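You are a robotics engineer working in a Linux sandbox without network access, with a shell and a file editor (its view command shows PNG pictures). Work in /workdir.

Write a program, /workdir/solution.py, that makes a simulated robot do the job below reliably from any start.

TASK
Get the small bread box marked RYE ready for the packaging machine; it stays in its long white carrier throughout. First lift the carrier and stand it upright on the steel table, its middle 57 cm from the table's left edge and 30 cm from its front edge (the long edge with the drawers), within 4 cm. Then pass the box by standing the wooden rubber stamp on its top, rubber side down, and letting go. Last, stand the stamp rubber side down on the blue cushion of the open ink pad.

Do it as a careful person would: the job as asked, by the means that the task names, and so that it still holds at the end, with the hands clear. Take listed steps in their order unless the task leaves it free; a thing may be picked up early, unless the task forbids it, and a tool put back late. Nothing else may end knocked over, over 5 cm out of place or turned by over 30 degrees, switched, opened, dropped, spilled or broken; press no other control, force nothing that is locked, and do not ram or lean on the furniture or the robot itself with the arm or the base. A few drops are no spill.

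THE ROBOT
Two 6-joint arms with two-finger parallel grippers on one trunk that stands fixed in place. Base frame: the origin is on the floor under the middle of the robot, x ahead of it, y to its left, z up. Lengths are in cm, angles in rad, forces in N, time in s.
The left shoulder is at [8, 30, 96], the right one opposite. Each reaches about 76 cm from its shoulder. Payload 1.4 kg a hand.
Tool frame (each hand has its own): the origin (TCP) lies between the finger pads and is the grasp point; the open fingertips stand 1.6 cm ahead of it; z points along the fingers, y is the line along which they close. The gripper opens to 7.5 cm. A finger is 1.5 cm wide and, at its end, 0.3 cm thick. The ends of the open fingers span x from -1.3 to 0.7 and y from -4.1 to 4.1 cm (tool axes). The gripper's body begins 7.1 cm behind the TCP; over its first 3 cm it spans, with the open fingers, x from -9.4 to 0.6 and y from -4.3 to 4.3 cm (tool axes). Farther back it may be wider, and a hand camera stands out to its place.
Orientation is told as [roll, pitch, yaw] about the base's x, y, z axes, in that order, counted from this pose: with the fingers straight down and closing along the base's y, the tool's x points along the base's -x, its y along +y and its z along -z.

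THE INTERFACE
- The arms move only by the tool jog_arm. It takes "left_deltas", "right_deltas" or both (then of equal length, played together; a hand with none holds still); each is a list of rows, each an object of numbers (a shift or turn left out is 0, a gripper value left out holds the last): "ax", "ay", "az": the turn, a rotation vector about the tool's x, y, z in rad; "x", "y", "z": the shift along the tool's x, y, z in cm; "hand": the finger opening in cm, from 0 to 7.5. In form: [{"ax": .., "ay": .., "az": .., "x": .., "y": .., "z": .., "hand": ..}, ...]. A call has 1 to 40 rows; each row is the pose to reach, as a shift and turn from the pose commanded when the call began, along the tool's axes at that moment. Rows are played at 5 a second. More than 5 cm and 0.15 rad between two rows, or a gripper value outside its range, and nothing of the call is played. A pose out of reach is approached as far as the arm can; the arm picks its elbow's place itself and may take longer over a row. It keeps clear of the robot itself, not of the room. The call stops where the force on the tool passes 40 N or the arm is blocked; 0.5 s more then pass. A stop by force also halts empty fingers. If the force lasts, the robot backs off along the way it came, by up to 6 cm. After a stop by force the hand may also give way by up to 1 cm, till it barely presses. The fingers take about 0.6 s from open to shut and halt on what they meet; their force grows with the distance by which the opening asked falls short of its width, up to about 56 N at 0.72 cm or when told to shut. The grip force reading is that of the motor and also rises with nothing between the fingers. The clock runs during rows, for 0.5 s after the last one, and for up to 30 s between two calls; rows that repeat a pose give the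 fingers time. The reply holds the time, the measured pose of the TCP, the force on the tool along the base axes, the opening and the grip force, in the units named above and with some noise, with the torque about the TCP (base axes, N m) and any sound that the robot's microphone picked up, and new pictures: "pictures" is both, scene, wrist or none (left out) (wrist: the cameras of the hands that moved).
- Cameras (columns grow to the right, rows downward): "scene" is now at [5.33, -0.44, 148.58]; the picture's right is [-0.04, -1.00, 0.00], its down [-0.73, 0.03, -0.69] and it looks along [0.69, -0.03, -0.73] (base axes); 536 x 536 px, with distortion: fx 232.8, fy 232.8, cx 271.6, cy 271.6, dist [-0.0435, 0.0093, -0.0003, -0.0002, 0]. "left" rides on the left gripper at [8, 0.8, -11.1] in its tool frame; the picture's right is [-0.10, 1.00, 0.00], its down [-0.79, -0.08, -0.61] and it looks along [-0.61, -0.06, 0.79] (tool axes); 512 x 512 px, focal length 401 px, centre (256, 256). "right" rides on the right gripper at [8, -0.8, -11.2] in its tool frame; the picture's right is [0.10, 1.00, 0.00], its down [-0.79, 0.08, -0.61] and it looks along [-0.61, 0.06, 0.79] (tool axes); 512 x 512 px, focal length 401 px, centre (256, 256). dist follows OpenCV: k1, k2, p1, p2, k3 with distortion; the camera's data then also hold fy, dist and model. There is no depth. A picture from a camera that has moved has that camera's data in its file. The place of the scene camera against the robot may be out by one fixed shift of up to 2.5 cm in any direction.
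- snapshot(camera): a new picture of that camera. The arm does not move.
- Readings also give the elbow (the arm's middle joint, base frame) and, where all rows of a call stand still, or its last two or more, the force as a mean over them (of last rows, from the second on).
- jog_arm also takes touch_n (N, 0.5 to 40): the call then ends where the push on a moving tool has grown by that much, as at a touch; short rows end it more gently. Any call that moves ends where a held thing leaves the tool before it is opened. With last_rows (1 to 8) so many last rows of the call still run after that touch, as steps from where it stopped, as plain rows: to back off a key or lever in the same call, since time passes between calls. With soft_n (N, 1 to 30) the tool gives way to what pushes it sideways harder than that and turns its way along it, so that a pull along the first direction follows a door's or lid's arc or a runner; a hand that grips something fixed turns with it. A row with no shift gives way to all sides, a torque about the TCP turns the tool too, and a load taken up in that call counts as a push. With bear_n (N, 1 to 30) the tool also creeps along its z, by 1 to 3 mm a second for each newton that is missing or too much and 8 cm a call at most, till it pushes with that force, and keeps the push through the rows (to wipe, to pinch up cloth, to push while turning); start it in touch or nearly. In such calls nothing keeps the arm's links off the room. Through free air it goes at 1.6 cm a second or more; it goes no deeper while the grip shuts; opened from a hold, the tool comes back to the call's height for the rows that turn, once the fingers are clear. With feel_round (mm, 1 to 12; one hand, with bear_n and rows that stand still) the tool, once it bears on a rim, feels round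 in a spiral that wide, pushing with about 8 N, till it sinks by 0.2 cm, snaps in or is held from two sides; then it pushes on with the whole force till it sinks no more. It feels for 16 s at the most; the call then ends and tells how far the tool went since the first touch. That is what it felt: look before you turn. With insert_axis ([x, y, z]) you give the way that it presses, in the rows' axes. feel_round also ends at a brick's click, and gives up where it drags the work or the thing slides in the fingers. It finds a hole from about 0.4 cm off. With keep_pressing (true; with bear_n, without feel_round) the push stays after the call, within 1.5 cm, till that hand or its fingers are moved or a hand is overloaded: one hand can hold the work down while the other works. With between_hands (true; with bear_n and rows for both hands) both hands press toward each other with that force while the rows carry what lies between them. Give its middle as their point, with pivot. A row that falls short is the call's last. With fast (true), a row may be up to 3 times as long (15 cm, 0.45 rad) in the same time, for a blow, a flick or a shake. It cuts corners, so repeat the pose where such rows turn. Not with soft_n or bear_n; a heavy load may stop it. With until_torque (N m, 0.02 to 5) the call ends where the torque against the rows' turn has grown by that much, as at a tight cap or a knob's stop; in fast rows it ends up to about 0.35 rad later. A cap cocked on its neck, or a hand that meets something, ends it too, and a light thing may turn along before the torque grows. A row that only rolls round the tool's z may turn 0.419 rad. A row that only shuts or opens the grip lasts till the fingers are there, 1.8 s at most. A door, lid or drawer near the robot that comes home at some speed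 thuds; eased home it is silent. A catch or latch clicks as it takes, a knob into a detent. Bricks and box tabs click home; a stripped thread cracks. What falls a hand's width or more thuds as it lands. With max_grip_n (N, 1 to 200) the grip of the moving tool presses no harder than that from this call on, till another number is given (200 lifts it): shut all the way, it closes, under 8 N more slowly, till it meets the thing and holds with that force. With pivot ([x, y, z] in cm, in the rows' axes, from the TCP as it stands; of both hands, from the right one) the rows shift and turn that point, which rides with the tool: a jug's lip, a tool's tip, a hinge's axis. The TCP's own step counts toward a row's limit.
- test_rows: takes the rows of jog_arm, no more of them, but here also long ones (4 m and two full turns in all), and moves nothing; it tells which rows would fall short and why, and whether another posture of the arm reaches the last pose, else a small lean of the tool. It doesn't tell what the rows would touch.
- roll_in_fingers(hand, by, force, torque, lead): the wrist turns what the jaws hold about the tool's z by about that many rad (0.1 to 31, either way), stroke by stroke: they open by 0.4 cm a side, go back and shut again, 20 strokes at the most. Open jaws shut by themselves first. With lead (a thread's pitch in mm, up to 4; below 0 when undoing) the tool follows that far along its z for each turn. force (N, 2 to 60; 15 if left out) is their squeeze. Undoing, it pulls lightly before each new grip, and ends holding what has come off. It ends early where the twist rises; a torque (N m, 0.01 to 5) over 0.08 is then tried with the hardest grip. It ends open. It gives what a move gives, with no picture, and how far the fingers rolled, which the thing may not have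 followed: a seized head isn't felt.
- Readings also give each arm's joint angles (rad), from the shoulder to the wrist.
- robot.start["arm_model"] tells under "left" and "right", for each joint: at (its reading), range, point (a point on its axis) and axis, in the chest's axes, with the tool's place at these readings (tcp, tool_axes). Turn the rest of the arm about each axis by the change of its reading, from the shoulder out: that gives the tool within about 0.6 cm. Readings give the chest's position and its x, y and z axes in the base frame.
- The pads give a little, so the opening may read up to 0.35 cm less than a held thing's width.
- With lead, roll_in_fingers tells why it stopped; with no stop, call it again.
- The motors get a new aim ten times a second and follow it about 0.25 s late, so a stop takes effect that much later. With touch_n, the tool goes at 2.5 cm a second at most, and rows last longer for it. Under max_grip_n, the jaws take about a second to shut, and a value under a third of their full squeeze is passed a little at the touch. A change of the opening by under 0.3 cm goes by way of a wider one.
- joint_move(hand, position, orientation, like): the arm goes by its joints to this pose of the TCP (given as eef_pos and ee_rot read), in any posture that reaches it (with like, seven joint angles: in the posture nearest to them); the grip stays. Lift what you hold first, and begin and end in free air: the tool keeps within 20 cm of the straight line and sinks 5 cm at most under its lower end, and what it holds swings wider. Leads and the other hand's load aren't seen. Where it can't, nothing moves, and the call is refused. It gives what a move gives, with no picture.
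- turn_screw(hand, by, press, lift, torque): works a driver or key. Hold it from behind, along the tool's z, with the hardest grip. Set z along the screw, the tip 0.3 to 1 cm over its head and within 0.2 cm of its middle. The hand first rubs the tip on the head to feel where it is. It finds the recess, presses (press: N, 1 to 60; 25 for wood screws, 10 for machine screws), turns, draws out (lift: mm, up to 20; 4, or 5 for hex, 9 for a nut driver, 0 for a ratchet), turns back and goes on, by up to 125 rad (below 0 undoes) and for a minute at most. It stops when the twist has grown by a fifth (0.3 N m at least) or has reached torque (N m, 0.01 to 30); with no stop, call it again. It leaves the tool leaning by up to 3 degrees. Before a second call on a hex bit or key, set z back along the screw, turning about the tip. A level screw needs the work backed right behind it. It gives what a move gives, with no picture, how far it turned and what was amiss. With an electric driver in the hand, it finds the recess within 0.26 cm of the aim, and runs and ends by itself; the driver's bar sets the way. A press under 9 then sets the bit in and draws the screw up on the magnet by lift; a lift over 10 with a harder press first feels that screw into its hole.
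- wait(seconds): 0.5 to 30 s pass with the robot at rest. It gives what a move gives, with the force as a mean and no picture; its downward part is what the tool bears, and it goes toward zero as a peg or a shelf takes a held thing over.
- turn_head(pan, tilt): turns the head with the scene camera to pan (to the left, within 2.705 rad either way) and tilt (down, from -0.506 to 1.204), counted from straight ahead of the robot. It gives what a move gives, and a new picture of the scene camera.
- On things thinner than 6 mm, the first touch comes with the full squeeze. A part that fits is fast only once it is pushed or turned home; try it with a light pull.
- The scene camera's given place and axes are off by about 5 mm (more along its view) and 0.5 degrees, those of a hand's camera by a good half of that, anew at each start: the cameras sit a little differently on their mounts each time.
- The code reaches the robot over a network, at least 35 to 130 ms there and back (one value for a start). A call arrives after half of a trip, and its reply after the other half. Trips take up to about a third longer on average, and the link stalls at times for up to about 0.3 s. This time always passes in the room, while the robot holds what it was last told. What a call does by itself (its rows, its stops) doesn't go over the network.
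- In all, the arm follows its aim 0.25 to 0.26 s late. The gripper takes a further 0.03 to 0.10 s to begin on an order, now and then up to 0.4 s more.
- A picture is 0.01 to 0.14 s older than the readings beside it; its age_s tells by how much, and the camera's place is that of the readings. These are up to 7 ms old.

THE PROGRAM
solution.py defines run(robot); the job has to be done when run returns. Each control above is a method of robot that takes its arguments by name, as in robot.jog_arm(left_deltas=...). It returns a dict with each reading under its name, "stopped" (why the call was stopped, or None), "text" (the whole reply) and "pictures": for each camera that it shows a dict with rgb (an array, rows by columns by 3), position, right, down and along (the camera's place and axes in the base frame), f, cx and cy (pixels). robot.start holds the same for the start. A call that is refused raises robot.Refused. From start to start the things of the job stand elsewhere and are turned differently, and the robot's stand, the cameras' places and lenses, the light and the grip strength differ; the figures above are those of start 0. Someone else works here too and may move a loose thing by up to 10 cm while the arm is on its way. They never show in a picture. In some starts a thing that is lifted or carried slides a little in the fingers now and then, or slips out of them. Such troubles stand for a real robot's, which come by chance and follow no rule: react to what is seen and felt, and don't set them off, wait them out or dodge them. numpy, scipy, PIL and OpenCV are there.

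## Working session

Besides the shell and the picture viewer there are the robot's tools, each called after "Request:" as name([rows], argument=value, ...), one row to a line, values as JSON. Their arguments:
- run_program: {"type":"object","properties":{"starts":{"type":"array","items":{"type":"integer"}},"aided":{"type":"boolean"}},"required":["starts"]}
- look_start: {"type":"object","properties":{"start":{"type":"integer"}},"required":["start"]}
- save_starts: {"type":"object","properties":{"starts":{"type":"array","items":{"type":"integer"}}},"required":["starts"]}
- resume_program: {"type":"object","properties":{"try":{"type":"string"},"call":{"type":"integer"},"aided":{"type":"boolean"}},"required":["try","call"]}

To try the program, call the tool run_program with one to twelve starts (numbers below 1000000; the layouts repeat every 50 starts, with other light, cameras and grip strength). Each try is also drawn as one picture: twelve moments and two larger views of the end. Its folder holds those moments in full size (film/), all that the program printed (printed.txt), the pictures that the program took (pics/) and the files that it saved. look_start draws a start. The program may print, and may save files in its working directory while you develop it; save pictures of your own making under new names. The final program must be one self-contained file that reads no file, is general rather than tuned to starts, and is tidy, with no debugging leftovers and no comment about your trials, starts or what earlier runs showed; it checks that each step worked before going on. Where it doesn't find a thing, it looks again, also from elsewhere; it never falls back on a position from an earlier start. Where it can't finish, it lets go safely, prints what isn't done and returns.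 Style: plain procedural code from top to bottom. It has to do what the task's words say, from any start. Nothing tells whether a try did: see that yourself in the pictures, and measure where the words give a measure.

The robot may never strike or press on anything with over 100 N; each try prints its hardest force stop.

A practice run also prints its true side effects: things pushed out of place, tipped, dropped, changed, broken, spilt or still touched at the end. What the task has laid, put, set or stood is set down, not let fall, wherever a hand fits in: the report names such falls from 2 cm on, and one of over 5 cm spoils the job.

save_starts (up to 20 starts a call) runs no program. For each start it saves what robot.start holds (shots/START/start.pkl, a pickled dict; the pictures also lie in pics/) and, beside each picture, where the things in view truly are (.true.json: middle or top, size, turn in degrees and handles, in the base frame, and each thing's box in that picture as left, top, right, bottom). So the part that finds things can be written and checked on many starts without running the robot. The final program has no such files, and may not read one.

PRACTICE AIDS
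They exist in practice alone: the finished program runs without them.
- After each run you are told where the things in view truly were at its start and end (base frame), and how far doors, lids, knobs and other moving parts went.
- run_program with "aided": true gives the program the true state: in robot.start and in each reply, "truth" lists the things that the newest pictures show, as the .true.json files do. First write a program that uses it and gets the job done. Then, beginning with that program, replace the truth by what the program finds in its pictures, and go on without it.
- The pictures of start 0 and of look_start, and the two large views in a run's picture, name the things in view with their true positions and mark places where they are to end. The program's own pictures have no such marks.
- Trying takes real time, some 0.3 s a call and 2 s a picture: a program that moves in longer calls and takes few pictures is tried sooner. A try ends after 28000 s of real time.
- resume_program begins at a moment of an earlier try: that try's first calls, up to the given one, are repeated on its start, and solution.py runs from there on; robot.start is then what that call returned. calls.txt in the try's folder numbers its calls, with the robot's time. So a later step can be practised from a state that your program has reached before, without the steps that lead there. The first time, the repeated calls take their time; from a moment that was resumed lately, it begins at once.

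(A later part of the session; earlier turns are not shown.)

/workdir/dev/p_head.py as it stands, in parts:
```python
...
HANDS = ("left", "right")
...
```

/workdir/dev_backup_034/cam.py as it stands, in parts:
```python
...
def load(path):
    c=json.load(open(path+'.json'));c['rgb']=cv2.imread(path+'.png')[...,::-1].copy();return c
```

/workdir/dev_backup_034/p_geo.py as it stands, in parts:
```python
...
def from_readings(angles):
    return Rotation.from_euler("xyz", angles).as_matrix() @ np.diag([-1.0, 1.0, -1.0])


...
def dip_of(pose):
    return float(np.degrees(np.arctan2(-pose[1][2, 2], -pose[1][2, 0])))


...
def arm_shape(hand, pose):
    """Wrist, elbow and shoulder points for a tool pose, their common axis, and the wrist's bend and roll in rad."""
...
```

```bash
cd /workdir/dev; python3 t_bias.py 36 | cut -c1-170; grep -v "snapshot\|turn_head\|bread b\|ink pad\|rubber stamp\|>> survey" ../runs/036_start351/log.txt | cut -c1-200 | head -150
```

```text
036_start350 l dip 35 hd 0 hand frame [ 1.1 -0.2] pad frame [ 0.  -1.1] dyaw -2 over [-1.84 -0.28] seen [ 0.  -1.2] [-2.18 -0.48]
036_start363 r dip 22 hd 30 hand frame [ 0.1 -0.4] pad frame [ 0.2 -0.4] dyaw 2 over [-1.65 -1.03] seen [ 0.6 -0. ] [-1.56 -1.57]
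036_start369 l dip 35 hd -30 hand frame [ 1.  -0.9] pad frame [1.3 0.4] dyaw 1 over [-0.58 -1.05] seen [-1.6 -0.7] [-0.64 -1.09]
036_start373 l dip 35 hd -20 hand frame [ 0.9 -0.5] pad frame [ 1.  -0.3] dyaw -1 over [-0.85 -1.16] seen [-1.2  0.1] [-1.06 -1.63]
036_start378 l dip 35 hd -20 hand frame [0.5 0.4] pad frame [ 0.6 -0.1] dyaw -1 over [-1.26 -1.32] seen [ 0.8 -0.3] [-1.39 -1.38]
036_start380 r dip 22 hd 50 hand frame [0.5 0.5] pad frame [-0.7 -0.1] dyaw -9 over [-1.02 -0.96] seen [ 0.9 -0.1] [-1.15 -1.31]
036_start382 l dip 35 hd -10 hand frame [0.8 0.2] pad frame [-0.8 -0.2] dyaw -1 over [-1.09 -1.27] seen [ 1.2 -0.1] [-1.04 -1.64]
036_start384 l dip 35 hd 10 hand frame [ 0.3 -0.2] pad frame [-0.2  0.3] dyaw -2 over [-1.61 -1.13] seen [ 0.5 -0.4] [-1.64 -1.31]
036_start386 l dip 35 hd 10 hand frame [ 0.5 -0.9] pad frame [-0.5 -0.8] dyaw -1 over [-1.34 -0.6 ] seen [-0.3 -1.2] [-1.93 -0.57]
036_start388 l dip 35 hd 10 hand frame [0.2 1. ] pad frame [-0.1 -1. ] dyaw 0 over [-1.78 -0.51] seen [-0.4 -1.1] [-1.86 -0.73]
036_start389 r dip 26 hd 70 hand frame [0.4 0.4] pad frame [-0.5 -0.2] dyaw 0 over [-1.4 -1.3] seen [ 0.7 -0.1] [-1.49 -1.68]
11 [ 0.56 -0.06 -1.31 -0.96 31.82  0.73] [0.32 0.58 0.38 0.33 5.29 0.45]
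0 [ 0.33  0.16 -1.35 -1.1  23.33  0.  ] [0.16 0.41 0.26 0.15 1.89 0.  ] 3
1 [ 0.65 -0.15 -1.29 -0.91 35.    1.  ] [0.33 0.62 0.42 0.37 0.   0.  ] 8
      = walled loaf carrier [58.2, -15.1, 92.9] y0.0 t0
#1 l [39.7, 29.8, 97.2] dip 89 hd -1 q 1.33 Fz -3 w 7.50 t 2
#1 r [39.7, -30.1, 97.0] dip 89 hd -0 q 1.33 Fz -3 w 7.50 t 2
#2 l [39.7, 29.8, 110.0] dip 35 hd 0 q 1.91 Fz 2 w 7.50 t 5
#2 r [39.8, -30.1, 110.1] dip 36 hd 0 q 1.90 Fz 0 w 7.50 t 5
#3 l [28.0, 48.1, 110.1] dip 35 hd 25 q 1.99 Fz -1 w 7.50 t 7
#3 r [28.0, -48.0, 110.1] dip 35 hd -25 q 1.99 Fz 1 w 7.50 t 7
#4 joint_move ['left', [28.0, 48.0, 110.0], [2.7755575615628914e-17, -0.9599310885968811, 0.43633231299858233], [-0.845, -0.541, 0.0, 1.988, 0.77, 1.239, -0.239]]
#5 joint_move ['right', [28.0, -48.0, 110.0], [-2.7755575615628914e-17, -0.9599310885968811, -0.43633231299858233], [-0.838, -0.543, 0.0, 1.988, 0.771, 1.244, -0.237]]
#7 l [44.7, -2.1, 101.3] dip 42 hd 0 q 1.25 Fz -2 w 7.50 t 24
#7 r [44.3, -28.1, 100.7] dip 44 hd -0 q 2.00 Fz -1 w 7.50 t 24
>> camera error (left, [-0.02, -0.03, 0.16], 0.85)
>> camera error (right, [-0.23, 0.0, 0.13], 0.84)
>> carrier by hands {left: <58.3 -15.3 85.9 y0 t1>, right: <57.8 -14.3 86.2 y3 t4>}
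>> carry plan (<78.4 -13.2 86.0 y8 t0>, {left: <-3.0 19.0 11.7 y180 t105>, right: <-1.9 -18.6 12.2 y180 t100>})
#11 l [55.0, 3.6, 100.6] dip 15 hd 0 q 1.75 Fz -1 w 7.50 t 29
#11 r [56.5, -33.0, 101.3] dip 9 hd 3 q 2.19 Fz -0 w 7.50 t 29
#12 l [55.3, 3.6, 97.7] dip 15 hd 0 q 1.82 Fz 2 w 7.50 t 31
#12 r [56.8, -33.0, 98.2] dip 8 hd 3 q 2.25 Fz 3 w 7.50 t 31
#13 l [55.3, 3.8, 97.8] dip 14 hd 0 q 1.82 Fz 2 w 0.80 t 33
#13 r [56.9, -33.5, 98.3] dip 8 hd 1 q 2.25 Fz 2 w 0.80 t 33
#16 l [55.4, 3.6, 99.0] dip 15 hd 0 q 1.79 Fz -9 w 0.78 t 35
#16 r [56.9, -33.8, 99.6] dip 8 hd 0 q 2.22 Fz -10 w 0.80 t 35
      = walled loaf carrier [58.2, -15.4, 93.8] y0.0 t1
      = walled loaf carrier [58.2, -15.4, 93.8] y0.0 t0
>> carry ({left: 3.40, right: 5.31}, {left: 0.00, right: 0.49})
#19 l [55.4, 3.5, 103.5] dip 15 hd 0 q 1.68 Fz -8 w 0.78 t 37
#19 r [57.0, -33.8, 104.3] dip 8 hd 0 q 2.11 Fz -9 w 0.80 t 37
      = walled loaf carrier [58.3, -15.5, 98.4] y0.0 t1
>> carry ({left: 3.40, right: 5.31}, {left: 0.00, right: 0.00})
#22 l [59.3, 4.0, 104.2] dip 14 hd 2 q 1.50 Fz -8 w 0.78 t 39
#22 r [62.2, -33.4, 104.7] dip 7 hd 2 q 1.90 Fz -8 w 0.78 t 39
      = walled loaf carrier [62.8, -15.0, 99.0] y2.0 t1
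>> carry ({left: 3.40, right: 5.31}, {left: 0.00, right: 0.00})
#25 l [63.4, 4.3, 103.4] dip 14 hd 5 q 1.29 Fz -4 w 0.78 t 40
#25 r [67.9, -32.9, 103.9] dip 7 hd 5 q 1.62 Fz -6 w 0.78 t 40
      = walled loaf carrier [67.8, -14.5, 98.2] y4.0 t1
>> carry ({left: 3.40, right: 5.31}, {left: 0.00, right: 0.00})
#28 l [66.6, 4.8, 99.4] dip 19 hd 6 q 1.04 Fz -2 w 0.80 t 43
#28 r [72.7, -32.3, 99.3] dip 14 hd 7 q 1.30 Fz -4 w 0.71 t 43
   TEXT stopped in row 5 (right hand): the arm was blocked; the commanded pose is now the measured one
      = walled loaf carrier [71.4, -13.8, 93.8] y7.0 t4
#29 l [67.0, 4.6, 98.5] dip 17 hd 6 q 1.09 Fz -1 w 0.78 t 44
#29 r [72.9, -32.5, 99.0] dip 12 hd 7 q 1.32 Fz -0 w 0.78 t 44
      = walled loaf carrier [71.8, -14.0, 93.3] y7.0 t3
#30 l [67.2, 4.6, 98.3] dip 16 hd 6 q 1.10 Fz -0 w 0.78 t 46
#30 r [73.2, -32.5, 98.9] dip 11 hd 7 q 1.32 Fz -2 w 0.78 t 46
      = walled loaf carrier [72.1, -14.0, 93.1] y7.0 t2
#31 l [67.3, 4.7, 98.3] dip 16 hd 7 q 1.10 Fz -4 w 0.78 t 47
#31 r [73.2, -32.6, 99.0] dip 11 hd 7 q 1.32 Fz -5 w 0.78 t 47
      = walled loaf carrier [72.2, -14.0, 93.1] y7.0 t2
#32 l [68.1, 4.5, 100.5] dip 12 hd 7 q 1.07 Fz -2 w 7.50 t 49
#32 r [73.9, -32.6, 101.2] dip 7 hd 6 q 1.31 Fz -2 w 7.48 t 49
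      = walled loaf carrier [72.2, -14.0, 92.9] y7.0 t0
#33 l [56.4, 3.2, 107.5] dip 12 hd 6 q 1.50 Fz -0 w 7.50 t 52
#33 r [62.1, -33.9, 109.0] dip 5 hd 6 q 1.80 Fz 0 w 7.48 t 52
#34 l [28.0, 47.9, 109.7] dip 34 hd 25 q 2.02 Fz -2 w 7.50 t 55
#34 r [28.0, -48.4, 109.8] dip 33 hd -25 q 2.02 Fz -2 w 7.48 t 55
#35 joint_move ['left', [28.0, 48.0, 110.0], [2.7755575615628914e-17, -0.9599310885968811, 0.43633231299858233], [-0.848, -0.562, 0.0, 2.025, 0.74, 1.225, -0.222]]
#36 joint_move ['right', [28.0, -48.0, 110.0], [-2.7755575615628914e-17, -0.9599310885968811, -0.43633231299858233], [-0.874, -0.55, 0.0, 2.019, 0.731, 1.199, -0.237]]
>> off goal [-8.6, 1.01, -0.0]
#38 l [54.0, -0.2, 101.4] dip 42 hd 6 q 0.69 Fz -3 w 7.50 t 67
#38 r [59.5, -27.9, 101.3] dip 43 hd 6 q 1.31 Fz -2 w 7.48 t 67
>> carrier by hands {left: <72.2 -14.3 85.9 y6 t1>, right: <71.7 -13.1 86.3 y10 t4>}
>> carry plan (<78.2 -13.2 86.0 y8 t0>, {left: <-3.0 19.0 11.7 y180 t105>, right: <-1.9 -18.6 12.2 y180 t100>})
#42 l [67.0, 4.2, 101.0] dip 15 hd 6 q 1.06 Fz -1 w 7.50 t 74
#42 r [72.8, -31.9, 102.1] dip 8 hd 9 q 1.33 Fz -0 w 7.48 t 74
#43 r [72.9, -31.8, 101.4] dip 9 hd 10 q 1.32 Fz 1 w 7.48 t 75
#44 l [67.2, 4.3, 100.7] dip 15 hd 6 q 1.06 Fz -1 w 7.50 t 76
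#45 l [67.5, 4.3, 97.7] dip 14 hd 6 q 1.14 Fz 2 w 7.50 t 78
#45 r [73.2, -31.8, 98.5] dip 8 hd 10 q 1.38 Fz 1 w 7.48 t 78
#46 l [67.5, 4.5, 97.7] dip 14 hd 6 q 1.14 Fz 2 w 0.78 t 80
#46 r [73.2, -32.2, 98.4] dip 8 hd 8 q 1.38 Fz 1 w 0.82 t 80
      = walled loaf carrier [72.3, -14.0, 92.9] y6.0 t0
#49 l [67.3, 4.6, 98.0] dip 16 hd 7 q 1.10 Fz -1 w 0.78 t 83
#49 r [73.3, -32.5, 98.7] dip 9 hd 7 q 1.36 Fz 0 w 0.80 t 83
   TEXT stopped in row 7 (right hand): the arm was blocked; the commanded pose is now the measured one
      = walled loaf carrier [72.1, -14.0, 93.0] y7.0 t1
#50 l [67.3, 4.6, 98.0] dip 16 hd 7 q 1.11 Fz 0 w 0.78 t 83
#50 r [73.3, -32.4, 98.7] dip 9 hd 7 q 1.36 Fz 0 w 0.80 t 83
#51 l [67.5, 4.4, 98.4] dip 15 hd 6 q 1.11 Fz 0 w 7.50 t 85
#51 r [73.3, -32.4, 98.7] dip 9 hd 7 q 1.36 Fz 0 w 7.48 t 85
      = walled loaf carrier [72.1, -14.0, 92.9] y7.0 t0
#52 l [55.9, 3.2, 105.4] dip 15 hd 6 q 1.51 Fz 1 w 7.50 t 88
#52 r [61.6, -33.9, 105.6] dip 9 hd 7 q 1.86 Fz 1 w 7.48 t 88
#53 l [28.0, 48.0, 110.0] dip 35 hd 25 q 1.99 Fz -5 w 7.50 t 92
#53 r [28.0, -48.3, 109.7] dip 34 hd -25 q 2.01 Fz -4 w 7.48 t 92
#54 joint_move ['left', [28.0, 48.0, 110.0], [2.7755575615628914e-17, -0.9599310885968811, 0.43633231299858233], [-0.841, -0.545, 0.0, 1.993, 0.768, 1.243, -0.232]]
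#55 joint_move ['right', [28.0, -48.0, 110.0], [-2.7755575615628914e-17, -0.9599310885968811, -0.43633231299858233], [-0.864, -0.546, 0.0, 2.012, 0.749, 1.213, -0.244]]
>> off goal [-8.77, 1.06, -0.0]
#57 l [53.8, -0.4, 101.5] dip 42 hd 7 q 0.69 Fz -3 w 7.50 t 104
#57 r [59.2, -27.9, 101.2] dip 42 hd 6 q 1.33 Fz -2 w 7.48 t 104
>> carrier by hands {left: <72.1 -14.2 85.9 y6 t1>, right: <71.6 -13.0 86.3 y10 t4>}
>> carry plan (<78.4 -13.3 86.0 y8 t0>, {left: <-3.0 19.0 11.7 y180 t105>, right: <-1.9 -18.6 12.2 y180 t100>})
#61 l [66.7, 4.4, 100.9] dip 16 hd 6 q 1.07 Fz -2 w 7.50 t 111
#61 r [72.7, -31.9, 102.2] dip 8 hd 10 q 1.33 Fz -2 w 7.48 t 111
#62 l [67.1, 4.3, 100.9] dip 15 hd 7 q 1.05 Fz -1 w 7.50 t 112
#62 r [72.8, -31.8, 101.4] dip 9 hd 10 q 1.33 Fz 1 w 7.48 t 112
#63 l [67.3, 4.2, 97.9] dip 15 hd 6 q 1.12 Fz 2 w 7.50 t 114
#63 r [73.0, -31.7, 98.4] dip 8 hd 10 q 1.39 Fz 2 w 7.48 t 114
#64 l [67.4, 4.4, 97.7] dip 15 hd 6 q 1.13 Fz 2 w 0.78 t 116
#64 r [73.1, -32.2, 98.5] dip 7 hd 8 q 1.40 Fz 2 w 0.80 t 116
      = walled loaf carrier [72.2, -14.1, 92.9] y7.0 t0
#67 l [67.5, 4.4, 99.0] dip 15 hd 7 q 1.08 Fz -8 w 0.78 t 119
#67 r [73.3, -32.3, 99.6] dip 7 hd 7 q 1.37 Fz -8 w 0.80 t 119
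      = walled loaf carrier [72.2, -14.1, 93.6] y7.0 t1
      = walled loaf carrier [72.3, -14.1, 93.6] y7.0 t1
>> carry ({left: 3.63, right: 5.37}, {left: 0.02, right: 0.50})
#70 l [66.9, 4.4, 98.6] dip 19 hd 7 q 1.02 Fz -1 w 0.80 t 121
#70 r [72.8, -32.6, 99.2] dip 12 hd 7 q 1.32 Fz -2 w 0.78 t 121
   TEXT stopped in row 4 (right hand): the arm was blocked; the commanded pose is now the measured one
      = walled loaf carrier [71.4, -14.2, 93.4] y7.0 t4
#71 l [67.1, 4.4, 98.4] dip 18 hd 7 q 1.04 Fz 2 w 0.78 t 122
#71 r [72.9, -32.6, 99.1] dip 11 hd 7 q 1.33 Fz -2 w 0.80 t 122
      = walled loaf carrier [71.6, -14.2, 93.3] y7.0 t3
#72 l [67.3, 4.4, 98.2] dip 17 hd 7 q 1.06 Fz 0 w 0.78 t 123
#72 r [73.0, -32.7, 99.0] dip 11 hd 7 q 1.33 Fz -3 w 0.80 t 123
      = walled loaf carrier [71.8, -14.3, 93.2] y7.0 t3
#73 l [67.3, 4.4, 98.3] dip 17 hd 7 q 1.06 Fz -3 w 0.78 t 124
#73 r [73.0, -32.8, 99.1] dip 11 hd 7 q 1.33 Fz -3 w 0.78 t 124
#74 l [67.8, 4.2, 99.8] dip 15 hd 6 q 1.04 Fz -1 w 7.50 t 126
#74 r [73.4, -32.7, 100.4] dip 8 hd 7 q 1.33 Fz -1 w 7.50 t 126
      = walled loaf carrier [71.8, -14.3, 92.9] y7.0 t0
#75 l [56.2, 3.0, 106.8] dip 14 hd 6 q 1.47 Fz 2 w 7.50 t 129
#75 r [61.7, -34.0, 108.0] dip 7 hd 7 q 1.82 Fz 1 w 7.50 t 129
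#76 l [27.5, 47.9, 109.2] dip 34 hd 25 q 2.05 Fz -4 w 7.50 t 133
#76 r [27.9, -48.1, 109.7] dip 34 hd -25 q 2.02 Fz -2 w 7.50 t 133
#77 joint_move ['left', [28.0, 48.0, 110.0], [2.7755575615628914e-17, -0.9599310885968811, 0.43633231299858233], [-0.876, -0.578, 0.0, 2.051, 0.733, 1.203, -0.232]]
#78 joint_move ['right', [28.0, -48.0, 110.0], [-2.7755575615628914e-17, -0.9599310885968811, -0.43633231299858233], [-0.866, -0.557, 0.0, 2.021, 0.742, 1.211, -0.236]]
>> off goal [-8.97, 0.79, -0.0]
#80 l [53.5, -0.6, 101.4] dip 42 hd 7 q 0.71 Fz -2 w 7.50 t 145
#80 r [59.0, -28.0, 101.2] dip 43 hd 6 q 1.35 Fz -3 w 7.50 t 145
>> carrier by hands {left: <71.8 -14.5 85.9 y6 t1>, right: <71.3 -13.3 86.3 y10 t4>}
>> carry plan (<78.2 -13.3 86.0 y8 t0>, {left: <-3.0 19.0 11.7 y180 t105>, right: <-1.9 -18.6 12.2 y180 t100>})
#84 l [66.5, 4.0, 101.0] dip 15 hd 6 q 1.08 Fz -1 w 7.50 t 152
#84 r [72.3, -32.2, 102.2] dip 8 hd 10 q 1.35 Fz 2 w 7.50 t 152
#85 l [66.8, 4.1, 100.7] dip 15 hd 6 q 1.07 Fz -0 w 7.50 t 153
#85 r [72.4, -32.0, 101.3] dip 9 hd 10 q 1.35 Fz 1 w 7.50 t 153
#86 l [67.0, 4.1, 97.8] dip 15 hd 6 q 1.16 Fz 2 w 7.50 t 155
#86 r [72.8, -32.1, 98.4] dip 8 hd 10 q 1.40 Fz 2 w 7.50 t 155
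#87 l [67.2, 4.3, 97.6] dip 14 hd 6 q 1.17 Fz 1 w 0.80 t 157
#87 r [72.9, -32.5, 98.4] dip 7 hd 8 q 1.41 Fz 2 w 0.80 t 157
      = walled loaf carrier [71.7, -14.2, 92.9] y7.0 t0
#90 l [66.9, 4.5, 97.9] dip 16 hd 7 q 1.13 Fz -0 w 0.80 t 160
#90 r [72.9, -32.6, 98.7] dip 9 hd 8 q 1.38 Fz -1 w 0.80 t 160
   TEXT stopped in row 7 (right hand): the arm was blocked; the commanded pose is now the measured one
      = walled loaf carrier [71.5, -14.1, 93.0] y7.0 t1
#91 l [66.9, 4.5, 97.9] dip 16 hd 7 q 1.13 Fz -0 w 0.78 t 161
#91 r [72.9, -32.5, 98.7] dip 9 hd 8 q 1.38 Fz -1 w 0.80 t 161
#92 l [67.1, 4.3, 98.3] dip 15 hd 7 q 1.13 Fz -2 w 7.48 t 163
```

```bash
cd /workdir/dev; python3 final.py; cat t_block.py; echo; grep -n "blocked\|off goal" ../runs/036_start351/log.txt | cut -c1-120; echo; for f in ../runs/0{2[4-9],3}*/log.txt; do n=$(grep -c "was blocked" $f); [ $n -gt 0 ] && echo $f $n; done
```

```text
1524 lines
from lib import *
rows=[]
for d in sorted(glob.glob('../runs/01[478]_*')):
    L=pickle.load(open(d+'/log.pkl','rb'));prev=None
    for i in range(1,len(L)-1):
        name,r,pics,aim0=L[i]
        if name!='jog_arm': continue
        loaded=all(0.5<r[h+'_gripper_width']<1.2 for h in HANDS)
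        M={h:(np.array(r[h+'_eef_pos']),from_readings(r[h+'_ee_rot'])) for h in HANDS}
        if loaded and prev and aim0:
            err=lambda a,m:(np.linalg.norm(a[0]-m[0]),np.degrees(Rotation.from_matrix(a[1]@m[1].T).magnitude()))
            e0={h:err(aim0[h],prev[0][h]) for h in HANDS};aim1=L[i+1][3]
            e1={h:err(aim1[h],M[h]) for h in HANDS}
            if e0['right'][0]>4 or e1['right'][0]>4 or r['stopped']:
                rows.append((os.path.basename(d),i,e0,e1,aim1['right'][0]-aim0['right'][0],r['clock']-prev[1],r['stopped']))
        prev=M,r['clock']
for d,i,e0,e1,mv,dt,st in rows:
    if st or e0['right'][0]>6.8 and np.linalg.norm(mv[:2])<2 or e1['right'][0]>8:
        print(d,i,'r %.1f/%.0f -> %.1f/%.0f'%(*e0['right'],*e1['right']),'l %.1f/%.0f -> %.1f/%.0f'%(*e0['left'],*e1['left']),mv.round(1),'dt %.1f'%dt,(st or '')[:30])
print(len(rows),np.percentile([x[3]['right'][0] for x in rows],[10,50,90,99]),np.percentile([x[3]['left'][0] for x in rows],[10,50,90,99]))

60:   TEXT stopped in row 5 (right hand): the arm was blocked; the commanded pose is now the measured one
82:>> off goal [-8.6, 1.01, -0.0]
103:   TEXT stopped in row 7 (right hand): the arm was blocked; the commanded pose is now the measured one
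118:>> off goal [-8.77, 1.06, -0.0]
146:   TEXT stopped in row 4 (right hand): the arm was blocked; the commanded pose is now the measured one
167:>> off goal [-8.97, 0.79, -0.0]
188:   TEXT stopped in row 7 (right hand): the arm was blocked; the commanded pose is now the measured one
203:>> off goal [-9.47, 0.94, -0.0]
223:   TEXT stopped in row 7 (right hand): the arm was blocked; the commanded pose is now the measured one
238:>> off goal [-9.65, 0.91, -0.0]
258:   TEXT stopped in row 7 (right hand): the arm was blocked; the commanded pose is now the measured one
273:>> off goal [-9.82, 0.96, -0.0]
293:   TEXT stopped in row 7 (right hand): the arm was blocked; the commanded pose is now the measured one
308:>> off goal [-9.9, 0.95, -0.0]
335:   TEXT stopped in row 4 (right hand): the arm was blocked; the commanded pose is now the measured one
357:>> off goal [-10.16, 0.68, -0.0]
378:   TEXT stopped in row 7 (right hand): the arm was blocked; the commanded pose is now the measured one
393:>> off goal [-10.23, 0.57, -0.0]
413:   TEXT stopped in row 7 (right hand): the arm was blocked; the commanded pose is now the measured one
428:>> off goal [-10.43, 0.52, -0.0]

../runs/029_start201/log.txt 1
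../runs/036_start351/log.txt 10
```

```bash
cd /workdir/dev; cat > t_blk2.py <<'E'
from lib import *
np.set_printoptions(linewidth=200,suppress=True)
run=sys.argv[1];a,b=int(sys.argv[2]),int(sys.argv[3])
L=pickle.load(open(run+'/log.pkl','rb'))
if len(sys.argv)>4: print({h:[(j['range']) for j in L[0][1]['arm_model'][h]['joints']] if 'joints' in L[0][1]['arm_model'][h] else L[0][1]['arm_model'][h] for h in HANDS})
for i in range(a,b+1):
    name,r,pics,aim=L[i]
    if name!='jog_arm': continue
    nxt=L[i+1][3]
    for h in HANDS:
        m=(np.array(r[h+'_eef_pos']),from_readings(r[h+'_ee_rot']))
        print(i,h[0],'meas',m[0].round(1),'dip %.0f'%dip_of(m),'aim',nxt[h][0].round(1),'dip %.0f'%dip_of(nxt[h]),'bend %.2f'%arm_shape(h,nxt[h])[2],'q',np.round(r[h+'_joint angles'],2),'F',r[h+'_force'],'T',r[h+'_ft_torque'],'t %.1f'%r['clock'],'STOP' if r['stopped'] else '')
E
python3 t_blk2.py ../runs/036_start351 13 30 x; echo; python3 t_blk2.py ../runs/036_start351 46 50;echo;  python3 t_blk2.py ../runs/033_start201 13 38
```

```text
{'left': {'at': [0.00367, 0.46583, 0.0, 1.62543, 1.04824, 1.56347, -0.00489], 'range': [[-2.58309, 3.01942], [-1.53589, 2.05949], [0.0, 0.0], [0.03491, 3.05433], [-1.53589, 1.53589], [0.03491, 3.10669], [-2.05949, 2.05949]], 'point': [[6.0, 30.0, -4.09], [8.0, 29.99, 0.0], [8.0, 29.99, 0.0], [19.86, 29.95, 23.59], [44.1, 29.86, 16.61], [48.06, 29.85, 9.22], [44.12, 29.84, 5.68]], 'axis': [[0.0, 0.0, -1.0], [0.0036, 1.0, 0.0], [0.0, 0.0, 0.0], [0.0036, 1.0, 0.0], [0.0036, 1.0, 0.0], [1.0, -0.0036, 0.0023], [-0.0023, 0.0074, 1.0]], 'slides': [False, False, False, False, False, False, False], 'tcp': [39.75, 29.78, -7.43], 'tool_axes': [[-1.0, 0.0084, -0.0023], [0.0084, 0.9999, -0.0074], [0.0023, -0.0074, -1.0]]}, 'right': {'at': [-0.00367, 0.46757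, 0.0, 1.62822, 1.04283, 1.56329, -0.00489], 'range': [[-2.58309, 3.01942], [-1.53589, 2.05949], [0.0, 0.0], [0.03491, 3.05433], [-1.53589, 1.53589], [0.03491, 3.10669], [-2.05949, 2.05949]], 'point': [[6.0, -30.0, -4.09], [8.0, -30.0, 0.0], [8.0, -30.0, 0.0], [19.9, -30.05, 23.57], [44.11, -30.14, 16.48], [48.08, -30.16, 9.09], [44.14, -30.12, 5.55]], 'axis': [[0.0, 0.0, 1.0], [0.0037, 1.0, 0.0], [0.0, 0.0, 0.0], [0.0037, 1.0, 0.0], [0.0037, 1.0, 0.0], [-1.0, 0.0037, -0.0031], [0.0031, 0.0076, -1.0]], 'slides': [False, False, False, False, False, False, False], 'tcp': [39.78, -30.02, -7.56], 'tool_axes': [[-1.0, -0.0012, -0.0031], [-0.0012, 1.0, 0.0076], [0.0031, 0.0076, -1.0]]}}
13 l meas [55.3  3.8 97.8] dip 14 aim [55.3  3.7 97. ] dip 15 bend -0.38 q [ 0.65  0.46  0.    1.82 -0.39  2.21  0.2 ] F [-3.8, 2.2, 1.9] T [-0.14, -0.22, -0.35] t 32.8 
13 r meas [ 56.9 -33.5  98.3] dip 8 aim [ 56.8 -33.   97.7] dip 9 bend -0.77 q [-0.1   0.23  0.    2.25 -0.77  1.46 -0.09] F [0.8, 0.6, 2.0] T [-0.25, 0.68, -0.49] t 32.8 
16 l meas [55.4  3.6 99. ] dip 15 aim [ 56.4   3.  105.5] dip 6 bend -0.43 q [ 0.65  0.44  0.    1.79 -0.34  2.2   0.21] F [1.3, -0.9, -9.0] T [0.0, 0.0, 0.18] t 34.9 
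16 r meas [ 56.9 -33.8  99.6] dip 8 aim [ 57.9 -33.6 106.9] dip -4 bend -0.82 q [-0.1   0.2   0.    2.22 -0.7   1.48 -0.09] F [-1.8, 1.9, -9.6] T [-0.18, -0.13, -0.28] t 34.9 
19 l meas [ 55.4   3.5 103.5] dip 15 aim [ 56.2   3.1 109.8] dip 6 bend -0.27 q [ 0.65  0.38  0.    1.68 -0.17  2.2   0.21] F [-0.4, 0.1, -7.6] T [-0.05, 0.08, 0.14] t 36.8 
19 r meas [ 57.  -33.8 104.3] dip 8 aim [ 57.6 -33.5 111.8] dip -4 bend -0.62 q [-0.09  0.11  0.    2.11 -0.51  1.48 -0.1 ] F [-0.7, 0.0, -9.3] T [-0.23, -0.13, -0.19] t 36.8 
22 l meas [ 59.3   4.  104.2] dip 14 aim [ 60.3   3.6 109.7] dip 6 bend -0.24 q [ 0.61  0.49  0.    1.5  -0.14  2.19  0.19] F [-9.3, 3.8, -7.8] T [0.1, -0.18, 0.16] t 38.6 
22 r meas [ 62.2 -33.4 104.7] dip 7 aim [ 63.2 -33.  111.2] dip -4 bend -0.61 q [-0.09  0.29  0.    1.9  -0.49  1.45 -0.09] F [-6.4, 1.6, -7.6] T [-0.14, 0.12, -0.25] t 38.6 
25 l meas [ 63.4   4.3 103.4] dip 14 aim [ 64.4   4.  109. ] dip 6 bend -0.19 q [ 0.56  0.65  0.    1.29 -0.08  2.19  0.19] F [-4.2, 0.8, -4.3] T [0.18, 0.11, 0.14] t 40.5 
25 r meas [ 67.9 -32.9 103.9] dip 7 aim [ 68.7 -32.5 110.7] dip -4 bend -0.56 q [-0.08  0.5   0.    1.62 -0.43  1.42 -0.1 ] F [-7.1, 1.1, -6.5] T [-0.14, 0.08, -0.25] t 40.5 
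28 l meas [66.6  4.8 99.4] dip 19 aim [66.6  4.8 99.4] dip 19 bend 0.09 q [0.52 0.84 0.   1.04 0.09 2.18 0.22] F [1.1, -1.8, -1.9] T [-0.14, 0.28, 0.29] t 43.1 STOP
28 r meas [ 72.7 -32.3  99.3] dip 14 aim [ 72.7 -32.3  99.3] dip 14 bend -0.24 q [-0.07  0.75  0.    1.3  -0.24  1.4  -0.11] F [0.0, 0.6, -3.9] T [-0.2, -0.38, -0.22] t 43.1 STOP
29 l meas [67.   4.6 98.5] dip 17 aim [66.6  4.8 97.3] dip 19 bend 0.01 q [0.53 0.85 0.   1.09 0.   2.18 0.22] F [1.7, -1.1, -0.6] T [-0.19, 0.25, 0.17] t 44.5 
29 r meas [ 72.9 -32.5  99. ] dip 12 aim [ 72.7 -32.3  97.8] dip 14 bend -0.29 q [-0.07  0.76  0.    1.32 -0.29  1.4  -0.12] F [-1.5, 0.3, -0.2] T [-0.17, -0.18, -0.09] t 44.5 
30 l meas [67.2  4.6 98.3] dip 16 aim [67.   4.6 97.3] dip 17 bend -0.04 q [ 0.52  0.85  0.    1.1  -0.04  2.18  0.21] F [-0.3, -0.2, -0.4] T [-0.11, 0.14, 0.14] t 45.7 
30 r meas [ 73.2 -32.5  98.9] dip 11 aim [ 72.9 -32.5  97.8] dip 12 bend -0.33 q [-0.07  0.77  0.    1.32 -0.32  1.4  -0.12] F [0.5, 1.1, -2.0] T [-0.07, -0.1, -0.19] t 45.7 

46 l meas [67.5  4.5 97.7] dip 14 aim [67.6  4.4 96.6] dip 15 bend -0.13 q [ 0.52  0.86  0.    1.14 -0.13  2.18  0.2 ] F [0.5, -1.2, 2.4] T [0.16, 0.31, 0.15] t 79.8 
46 r meas [ 73.2 -32.2  98.4] dip 8 aim [ 73.1 -31.7  97.3] dip 9 bend -0.45 q [-0.08  0.78  0.    1.38 -0.45  1.36 -0.1 ] F [0.1, 0.5, 0.8] T [-0.27, 0.24, -0.39] t 79.8 
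49 l meas [67.3  4.6 98. ] dip 16 aim [67.3  4.6 98. ] dip 16 bend -0.05 q [ 0.52  0.86  0.    1.1  -0.05  2.18  0.21] F [-1.1, 0.0, -0.8] T [-0.09, -0.05, 0.03] t 82.6 STOP
49 r meas [ 73.3 -32.5  98.7] dip 9 aim [ 73.3 -32.5  98.7] dip 9 bend -0.40 q [-0.08  0.78  0.    1.36 -0.4   1.39 -0.11] F [0.9, 0.1, 0.1] T [-0.11, -0.15, -0.18] t 82.6 STOP
50 l meas [67.3  4.6 98. ] dip 16 aim [67.3  4.6 98. ] dip 16 bend -0.05 q [ 0.52  0.86  0.    1.11 -0.05  2.18  0.21] F [-0.8, 0.6, 0.5] T [-0.08, -0.05, 0.07] t 83.4 
50 r meas [ 73.3 -32.4  98.7] dip 9 aim [ 73.3 -32.5  98.7] dip 9 bend -0.40 q [-0.08  0.78  0.    1.36 -0.4   1.39 -0.11] F [-0.6, 1.3, 0.1] T [-0.1, -0.17, -0.21] t 83.4 

13 l meas [55.2  3.5 97.9] dip 13 aim [55.1  3.6 96.7] dip 14 bend -0.43 q [ 0.66  0.46  0.    1.84 -0.44  2.23  0.19] F [-1.3, 0.1, 2.9] T [-0.01, 0.03, -0.37] t 29.9 
13 r meas [ 56.9 -33.6  98.3] dip 8 aim [ 56.7 -33.   97.6] dip 9 bend -0.76 q [-0.1   0.23  0.    2.24 -0.76  1.47 -0.09] F [-0.7, 1.2, 2.0] T [-0.31, 0.3, -0.48] t 29.9 
16 l meas [55.3  3.2 99.2] dip 13 aim [ 56.2   2.8 105.6] dip 4 bend -0.49 q [ 0.66  0.44  0.    1.8  -0.39  2.22  0.18] F [-0.1, 0.6, -8.4] T [-0.06, 0.02, -0.07] t 31.9 
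16 r meas [ 56.8 -34.   99.6] dip 9 aim [ 57.9 -33.7 106.8] dip -4 bend -0.81 q [-0.1   0.2   0.    2.22 -0.69  1.49 -0.09] F [1.8, 0.3, -10.8] T [-0.11, 0.0, -0.02] t 31.9 
19 l meas [ 55.3   3.2 103.5] dip 13 aim [ 56.    2.9 109.9] dip 4 bend -0.33 q [ 0.66  0.39  0.    1.7  -0.23  2.22  0.18] F [-0.8, 0.8, -8.6] T [-0.11, -0.01, -0.1] t 33.5 
19 r meas [ 57.  -34.  103.8] dip 9 aim [ 57.7 -33.7 111.2] dip -4 bend -0.64 q [-0.1   0.12  0.    2.12 -0.51  1.48 -0.09] F [3.8, -0.9, -9.4] T [-0.06, -0.04, -0.06] t 33.5 
22 l meas [ 59.3   3.9 104.3] dip 12 aim [ 60.2   3.4 109.9] dip 4 bend -0.29 q [ 0.61  0.49  0.    1.53 -0.19  2.2   0.17] F [-6.8, 4.3, -6.8] T [0.06, -0.15, -0.03] t 35.3 
22 r meas [ 62.2 -33.5 104.6] dip 8 aim [ 63.2 -33.2 111.2] dip -4 bend -0.60 q [-0.09  0.29  0.    1.89 -0.48  1.46 -0.09] F [-8.7, 0.9, -5.2] T [-0.15, 0.38, -0.16] t 35.3 
25 l meas [ 63.6   4.1 103.8] dip 11 aim [ 64.5   3.8 109.2] dip 4 bend -0.24 q [ 0.57  0.65  0.    1.32 -0.15  2.19  0.17] F [-6.8, 4.2, -7.2] T [0.01, -0.08, -0.02] t 37.1 
25 r meas [ 67.9 -33.1 103.8] dip 7 aim [ 68.7 -32.7 110.8] dip -4 bend -0.55 q [-0.08  0.51  0.    1.62 -0.42  1.43 -0.1 ] F [-6.3, 0.8, -5.4] T [-0.09, 0.09, -0.13] t 37.1 
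28 l meas [ 67.8   4.3 103.3] dip 12 aim [ 68.6   4.2 109.1] dip 4 bend -0.13 q [ 0.53  0.83  0.    1.02 -0.04  2.19  0.17] F [-10.5, 5.4, -7.6] T [0.05, -0.16, -0.1] t 38.9 
28 r meas [ 73.4 -32.6 103.2] dip 8 aim [ 74.2 -32.2 110.4] dip -4 bend -0.43 q [-0.07  0.73  0.    1.28 -0.3   1.4  -0.11] F [-14.6, 0.4, -7.0] T [-0.09, 0.12, -0.09] t 38.9 
31 l meas [ 72.1   4.7 102.5] dip 11 aim [ 72.7   4.7 108.5] dip 4 bend 0.09 q [0.49 1.1  0.   0.55 0.16 2.19 0.16] F [-11.4, 5.4, -7.5] T [0.08, -0.14, 0.06] t 41.1 
31 r meas [ 79.  -32.  102.4] dip 7 aim [ 79.5 -31.6 110.1] dip -4 bend -0.21 q [-0.06  1.04  0.    0.75 -0.09  1.38 -0.11] F [-12.1, 0.1, -6.9] T [-0.08, 0.14, -0.12] t 41.1 
34 l meas [72.8  4.2 98.7] dip 13 aim [72.9  4.5 98.1] dip 13 bend 0.15 q [0.5  1.2  0.   0.49 0.16 2.19 0.17] F [-6.2, 3.5, -0.2] T [-0.02, -0.16, -0.27] t 43.8 
34 r meas [ 79.8 -32.4  98.6] dip 8 aim [ 79.9 -32.   98. ] dip 8 bend -0.14 q [-0.07  1.11  0.    0.75 -0.14  1.38 -0.11] F [-12.4, 1.2, -0.1] T [-0.06, -0.18, -0.09] t 43.8 
35 l meas [72.8  4.2 98.7] dip 13 aim [72.8  4.2 98.7] dip 13 bend 0.16 q [0.5  1.2  0.   0.49 0.16 2.19 0.17] F [-3.7, 1.3, -0.9] T [-0.02, -0.19, -0.12] t 45.0 
35 r meas [ 79.8 -32.5  98.7] dip 8 aim [ 79.8 -32.4  98.6] dip 8 bend -0.13 q [-0.07  1.12  0.    0.74 -0.14  1.38 -0.11] F [11.7, -1.1, 0.7] T [0.08, -0.12, 0.09] t 45.0 
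36 l meas [72.8  4.1 98.2] dip 13 aim [72.8  4.2 98.7] dip 13 bend 0.16 q [0.5  1.2  0.   0.51 0.14 2.19 0.17] F [3.7, -2.0, 0.6] T [0.03, -0.01, 0.04] t 47.2 
36 r meas [ 79.8 -32.5  98.6] dip 8 aim [ 79.8 -32.4  98.6] dip 8 bend -0.13 q [-0.07  1.12  0.    0.74 -0.14  1.38 -0.11] F [1.7, -0.5, 0.5] T [-0.02, 0.0, 0.01] t 47.2 
37 l meas [ 61.1   2.4 104.3] dip 14 aim [ 60.9   2.4 105.2] dip 13 bend 0.00 q [0.64 0.64 0.   1.26 0.   2.32 0.22] F [5.1, -3.7, 0.4] T [0.06, 0.08, -0.05] t 52.0 
37 r meas [ 68.2 -34.  104.9] dip 9 aim [ 67.9 -34.1 105.6] dip 8 bend -0.32 q [-0.12  0.52  0.    1.53 -0.3   1.33 -0.12] F [5.9, 0.1, -0.3] T [0.06, 0.1, -0.07] t 52.0 
38 l meas [ 27.8  47.9 109.9] dip 35 aim [ 28.  48. 110.] dip 35 bend 0.77 q [-0.84 -0.55  0.    2.    0.77  1.25 -0.24] F [0.9, -2.2, -3.5] T [0.04, -0.05, 0.09] t 56.0 
38 r meas [ 28.2 -48.  109.6] dip 36 aim [ 28. -48. 110.] dip 35 bend 0.77 q [-0.83 -0.53  0.    1.99  0.77  1.25 -0.23] F [1.4, -1.1, -0.2] T [0.0, 0.02, 0.01] t 56.0 
```

```bash
cd /workdir/dev; sed -n 26,30p ../runs/036_start351/calls.txt | cut -c1-400; cat > t_blk3.py <<'E'
from lib import *
np.set_printoptions(linewidth=200,suppress=True)
rows=[]
for d in sorted(glob.glob('../runs/0[123]*')):
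    if int(os.path.basename(d)[:3])<14 or not os.path.exists(d+'/log.pkl'): continue
    try: L=pickle.load(open(d+'/log.pkl','rb'))
    except Exception: continue
    prev=None
    for i in range(1,len(L)-1):
        if len(L[i])<4: break
        name,r,pics,aim0=L[i]
        if name!='jog_arm': continue
        loaded=all(0.5<r[h+'_gripper_width']<1.2 for h in HANDS)
        M={h:(np.array(r[h+'_eef_pos']),from_readings(r[h+'_ee_rot'])) for h in HANDS}
        if loaded and prev and aim0:
            err=lambda a,m:(np.linalg.norm(a[0]-m[0]),np.degrees(Rotation.from_matrix(a[1]@m[1].T).magnitude()))
            aim1=L[i+1][3]
            for h in HANDS:
                rows.append((os.path.basename(d),i,h,*err(aim0[h],prev[0][h]),*err(aim1[h],M[h]),np.linalg.norm(aim1[h][0]-aim0[h][0]),np.linalg.norm(M[h][0]-prev[0][h][0]),r['clock']-prev[1],(r['stopped'] or '')))
        prev=M,r['clock']
ok=[r for r in rows if not r[-1]]
print(len(ok));
for r in sorted(ok,key=lambda r:-r[5])[:25]: print(*r[:3],np.round(r[3:10],2))
print(np.histogram([r[5] for r in ok],np.arange(5,10.1,.25)))
print(np.histogram([r[6] for r in ok],np.arange(8,16.1,.5)))
for r in rows:
    if r[-1] and r[2] in r[-1]: print(*r[:3],np.round(r[3:10],2),r[-1][:60])
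E
python3 t_blk3.py
```

```text
26 40.6 s snapshot
27 40.7 s snapshot
28 43.1 s jog_arm
29 44.5 s jog_arm
30 45.7 s jog_arm
3208
025_start119 34 left [ 6.5  11.3  10.23 17.4   3.97  5.05  2.1 ]
029_start219 34 left [ 6.55 11.48 10.15 17.49  4.07  5.42  2.3 ]
027_start169 35 left [ 6.22 10.39  9.91 16.51  3.96  5.42  2.2 ]
030_start219 34 left [ 6.62 11.31  9.73 16.89  4.05  5.03  2.3 ]
018_start51 77 right [ 1.9   2.58  8.96 12.82 12.43  1.7   3.2 ]
036_start369 54 left [ 6.32 10.38  8.93 14.8   3.94  4.74  2.3 ]
036_start351 67 right [ 1.46  2.22  8.91 12.55 11.39  1.15  2.4 ]
036_start351 162 right [ 1.35  1.89  8.88 12.49 11.16  1.09  2.3 ]
018_start19 169 left [ 8.2  12.62  8.87 12.72  2.02  1.33  3.  ]
018_start19 169 right [ 8.41 12.44  8.76 12.39  1.98  1.6   3.  ]
017_start19 88 left [ 8.21 12.25  8.71 12.35  1.96  1.43  3.  ]
021_start69 57 left [ 6.69 11.59  8.68 15.18  4.01  4.4   2.2 ]
017_start19 61 right [ 1.46  1.82  8.65 12.52 11.16  1.07  2.5 ]
018_start19 142 left [ 2.36  2.8   8.54 12.69 11.47  0.69  2.7 ]
017_start19 88 right [ 8.08 11.73  8.48 11.79  1.8   1.37  3.  ]
018_start19 142 right [ 0.91  0.98  8.47 12.36 10.44  1.07  2.7 ]
017_start19 61 left [ 2.32  2.81  8.42 12.71 11.51  0.85  2.5 ]
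018_start19 166 right [ 0.82  0.81  8.41 12.44 10.29  1.09  3.  ]
018_start19 100 left [ 1.83  2.3   8.3  12.11 10.97  0.98  3.  ]
017_start19 85 left [ 2.38  2.75  8.21 12.25 11.59  1.09  2.8 ]
018_start19 166 left [ 1.45  1.56  8.2  12.62 10.56  1.07  3.  ]
018_start19 100 right [ 0.9   0.69  8.19 12.02 10.47  1.39  3.  ]
017_start19 91 left [ 8.71 12.35  8.16 11.5   1.02  1.22  2.1 ]
029_start152 100 left [ 8.02 11.98  8.08 12.38  2.4   2.29  1.7 ]
017_start19 85 right [ 0.99  0.83  8.08 11.73 10.61  1.55  2.8 ]
(array([165, 342, 378, 357, 220, 166,  92,  33,  20,  46,  16,   3,   8,   5,   4,   6,   0,   0,   1,   1]), array([ 5.  ,  5.25,  5.5 ,  5.75,  6.  ,  6.25,  6.5 ,  6.75,  7.  ,  7.25,  7.5 ,  7.75,  8.  ,  8.25,  8.5 ,  8.75,  9.  ,  9.25,  9.5 ,  9.75, 10.  ]))
(array([ 19, 125, 314, 448, 550, 361, 141,  43,  41,   7,   0,   1,   2,   1,   1,   0]), array([ 8. ,  8.5,  9. ,  9.5, 10. , 10.5, 11. , 11.5, 12. , 12.5, 13. , 13.5, 14. , 14.5, 15. , 15.5, 16. ]))
014_start18 27 right [5.47 9.91 0.   0.   9.25 4.97 2.4 ] stopped in row 5 (right hand): the arm was blocked; the comm
014_start18 36 right [1.98 4.78 0.   0.   8.2  6.28 2.1 ] stopped in row 4 (right hand): the arm was blocked; the comm
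017_start18 38 right [5.81 9.79 0.   0.   9.52 3.72 2.  ] stopped in row 4 (right hand): the arm was blocked; the comm
017_start19 64 right [ 8.65 12.52  0.    0.    9.24  0.76  2.5 ] stopped in row 6 (right hand): the arm was blocked; the comm
018_start19 60 right [ 7.31 11.49  0.    0.   10.81  3.51  2.8 ] stopped in row 8 (right hand): the arm was blocked; the comm
018_start19 81 right [1.44 1.67 0.   0.   1.71 0.37 3.1 ] stopped in row 9 (right hand): the arm was blocked; the comm
018_start19 103 right [ 8.19 12.02  0.    0.    9.27  1.28  3.5 ] stopped in row 11 (right hand): the arm was blocked; the com
018_start19 123 right [0.97 0.98 0.   0.   1.29 0.38 3.1 ] stopped in row 9 (right hand): the arm was blocked; the comm
018_start19 145 right [ 8.47 12.36  0.    0.    9.1   0.85  2.4 ] stopped in row 5 (right hand): the arm was blocked; the comm
018_start19 175 right [ 6.86 11.1   0.    0.   11.46  4.61  2.2 ] stopped in row 4 (right hand): the arm was blocked; the comm
018_start51 55 right [ 7.35 11.33  0.    0.   10.94  3.59  2.1 ] stopped in row 4 (right hand): the arm was blocked; the comm
018_start51 80 right [ 8.96 12.82  0.    0.   10.04  1.19  2.9 ] stopped in row 8 (right hand): the arm was blocked; the comm
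018_start51 101 right [1.17 1.8  0.   0.   1.57 0.44 3.3 ] stopped in row 10 (right hand): the arm was blocked; the com
018_start51 120 right [1.28 2.02 0.   0.   1.62 0.37 3.2 ] stopped in row 9 (right hand): the arm was blocked; the comm
018_start51 139 right [1.41 2.15 0.   0.   1.71 0.35 3.3 ] stopped in row 9 (right hand): the arm was blocked; the comm
018_start51 158 right [1.25 1.92 0.   0.   1.6  0.36 3.2 ] stopped in row 9 (right hand): the arm was blocked; the comm
018_start51 178 right [1.75 2.57 0.   0.   2.16 0.42 3.4 ] stopped in row 9 (right hand): the arm was blocked; the comm
018_start51 197 right [1.29 2.1  0.   0.   1.7  0.43 3.2 ] stopped in row 9 (right hand): the arm was blocked; the comm
018_start51 216 right [1.35 2.22 0.   0.   1.69 0.35 3.2 ] stopped in row 9 (right hand): the arm was blocked; the comm
036_start351 28 right [ 6.86 11.46  0.    0.   12.13  6.7   2.6 ] stopped in row 5 (right hand): the arm was blocked; the comm
036_start351 49 right [1.21 1.9  0.   0.   1.56 0.38 2.8 ] stopped in row 7 (right hand): the arm was blocked; the comm
036_start351 70 right [ 8.91 12.55  0.    0.    9.35  0.67  2.2 ] stopped in row 4 (right hand): the arm was blocked; the comm
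036_start351 90 right [1.4  2.16 0.   0.   1.69 0.3  2.8 ] stopped in row 7 (right hand): the arm was blocked; the comm
036_start351 108 right [1.21 1.71 0.   0.   1.52 0.31 3.  ] stopped in row 7 (right hand): the arm was blocked; the comm
036_start351 126 right [1.17 1.87 0.   0.   1.5  0.35 2.7 ] stopped in row 7 (right hand): the arm was blocked; the comm
036_start351 144 right [1.09 1.71 0.   0.   1.42 0.35 3.  ] stopped in row 7 (right hand): the arm was blocked; the comm
036_start351 165 right [ 8.88 12.49  0.    0.    9.15  0.42  2.2 ] stopped in row 4 (right hand): the arm was blocked; the comm
036_start351 186 right [1.1  1.56 0.   0.   1.49 0.45 2.8 ] stopped in row 7 (right hand): the arm was blocked; the comm
036_start351 204 right [1.27 1.78 0.   0.   1.64 0.42 2.8 ] stopped in row 7 (right hand): the arm was blocked; the comm
```

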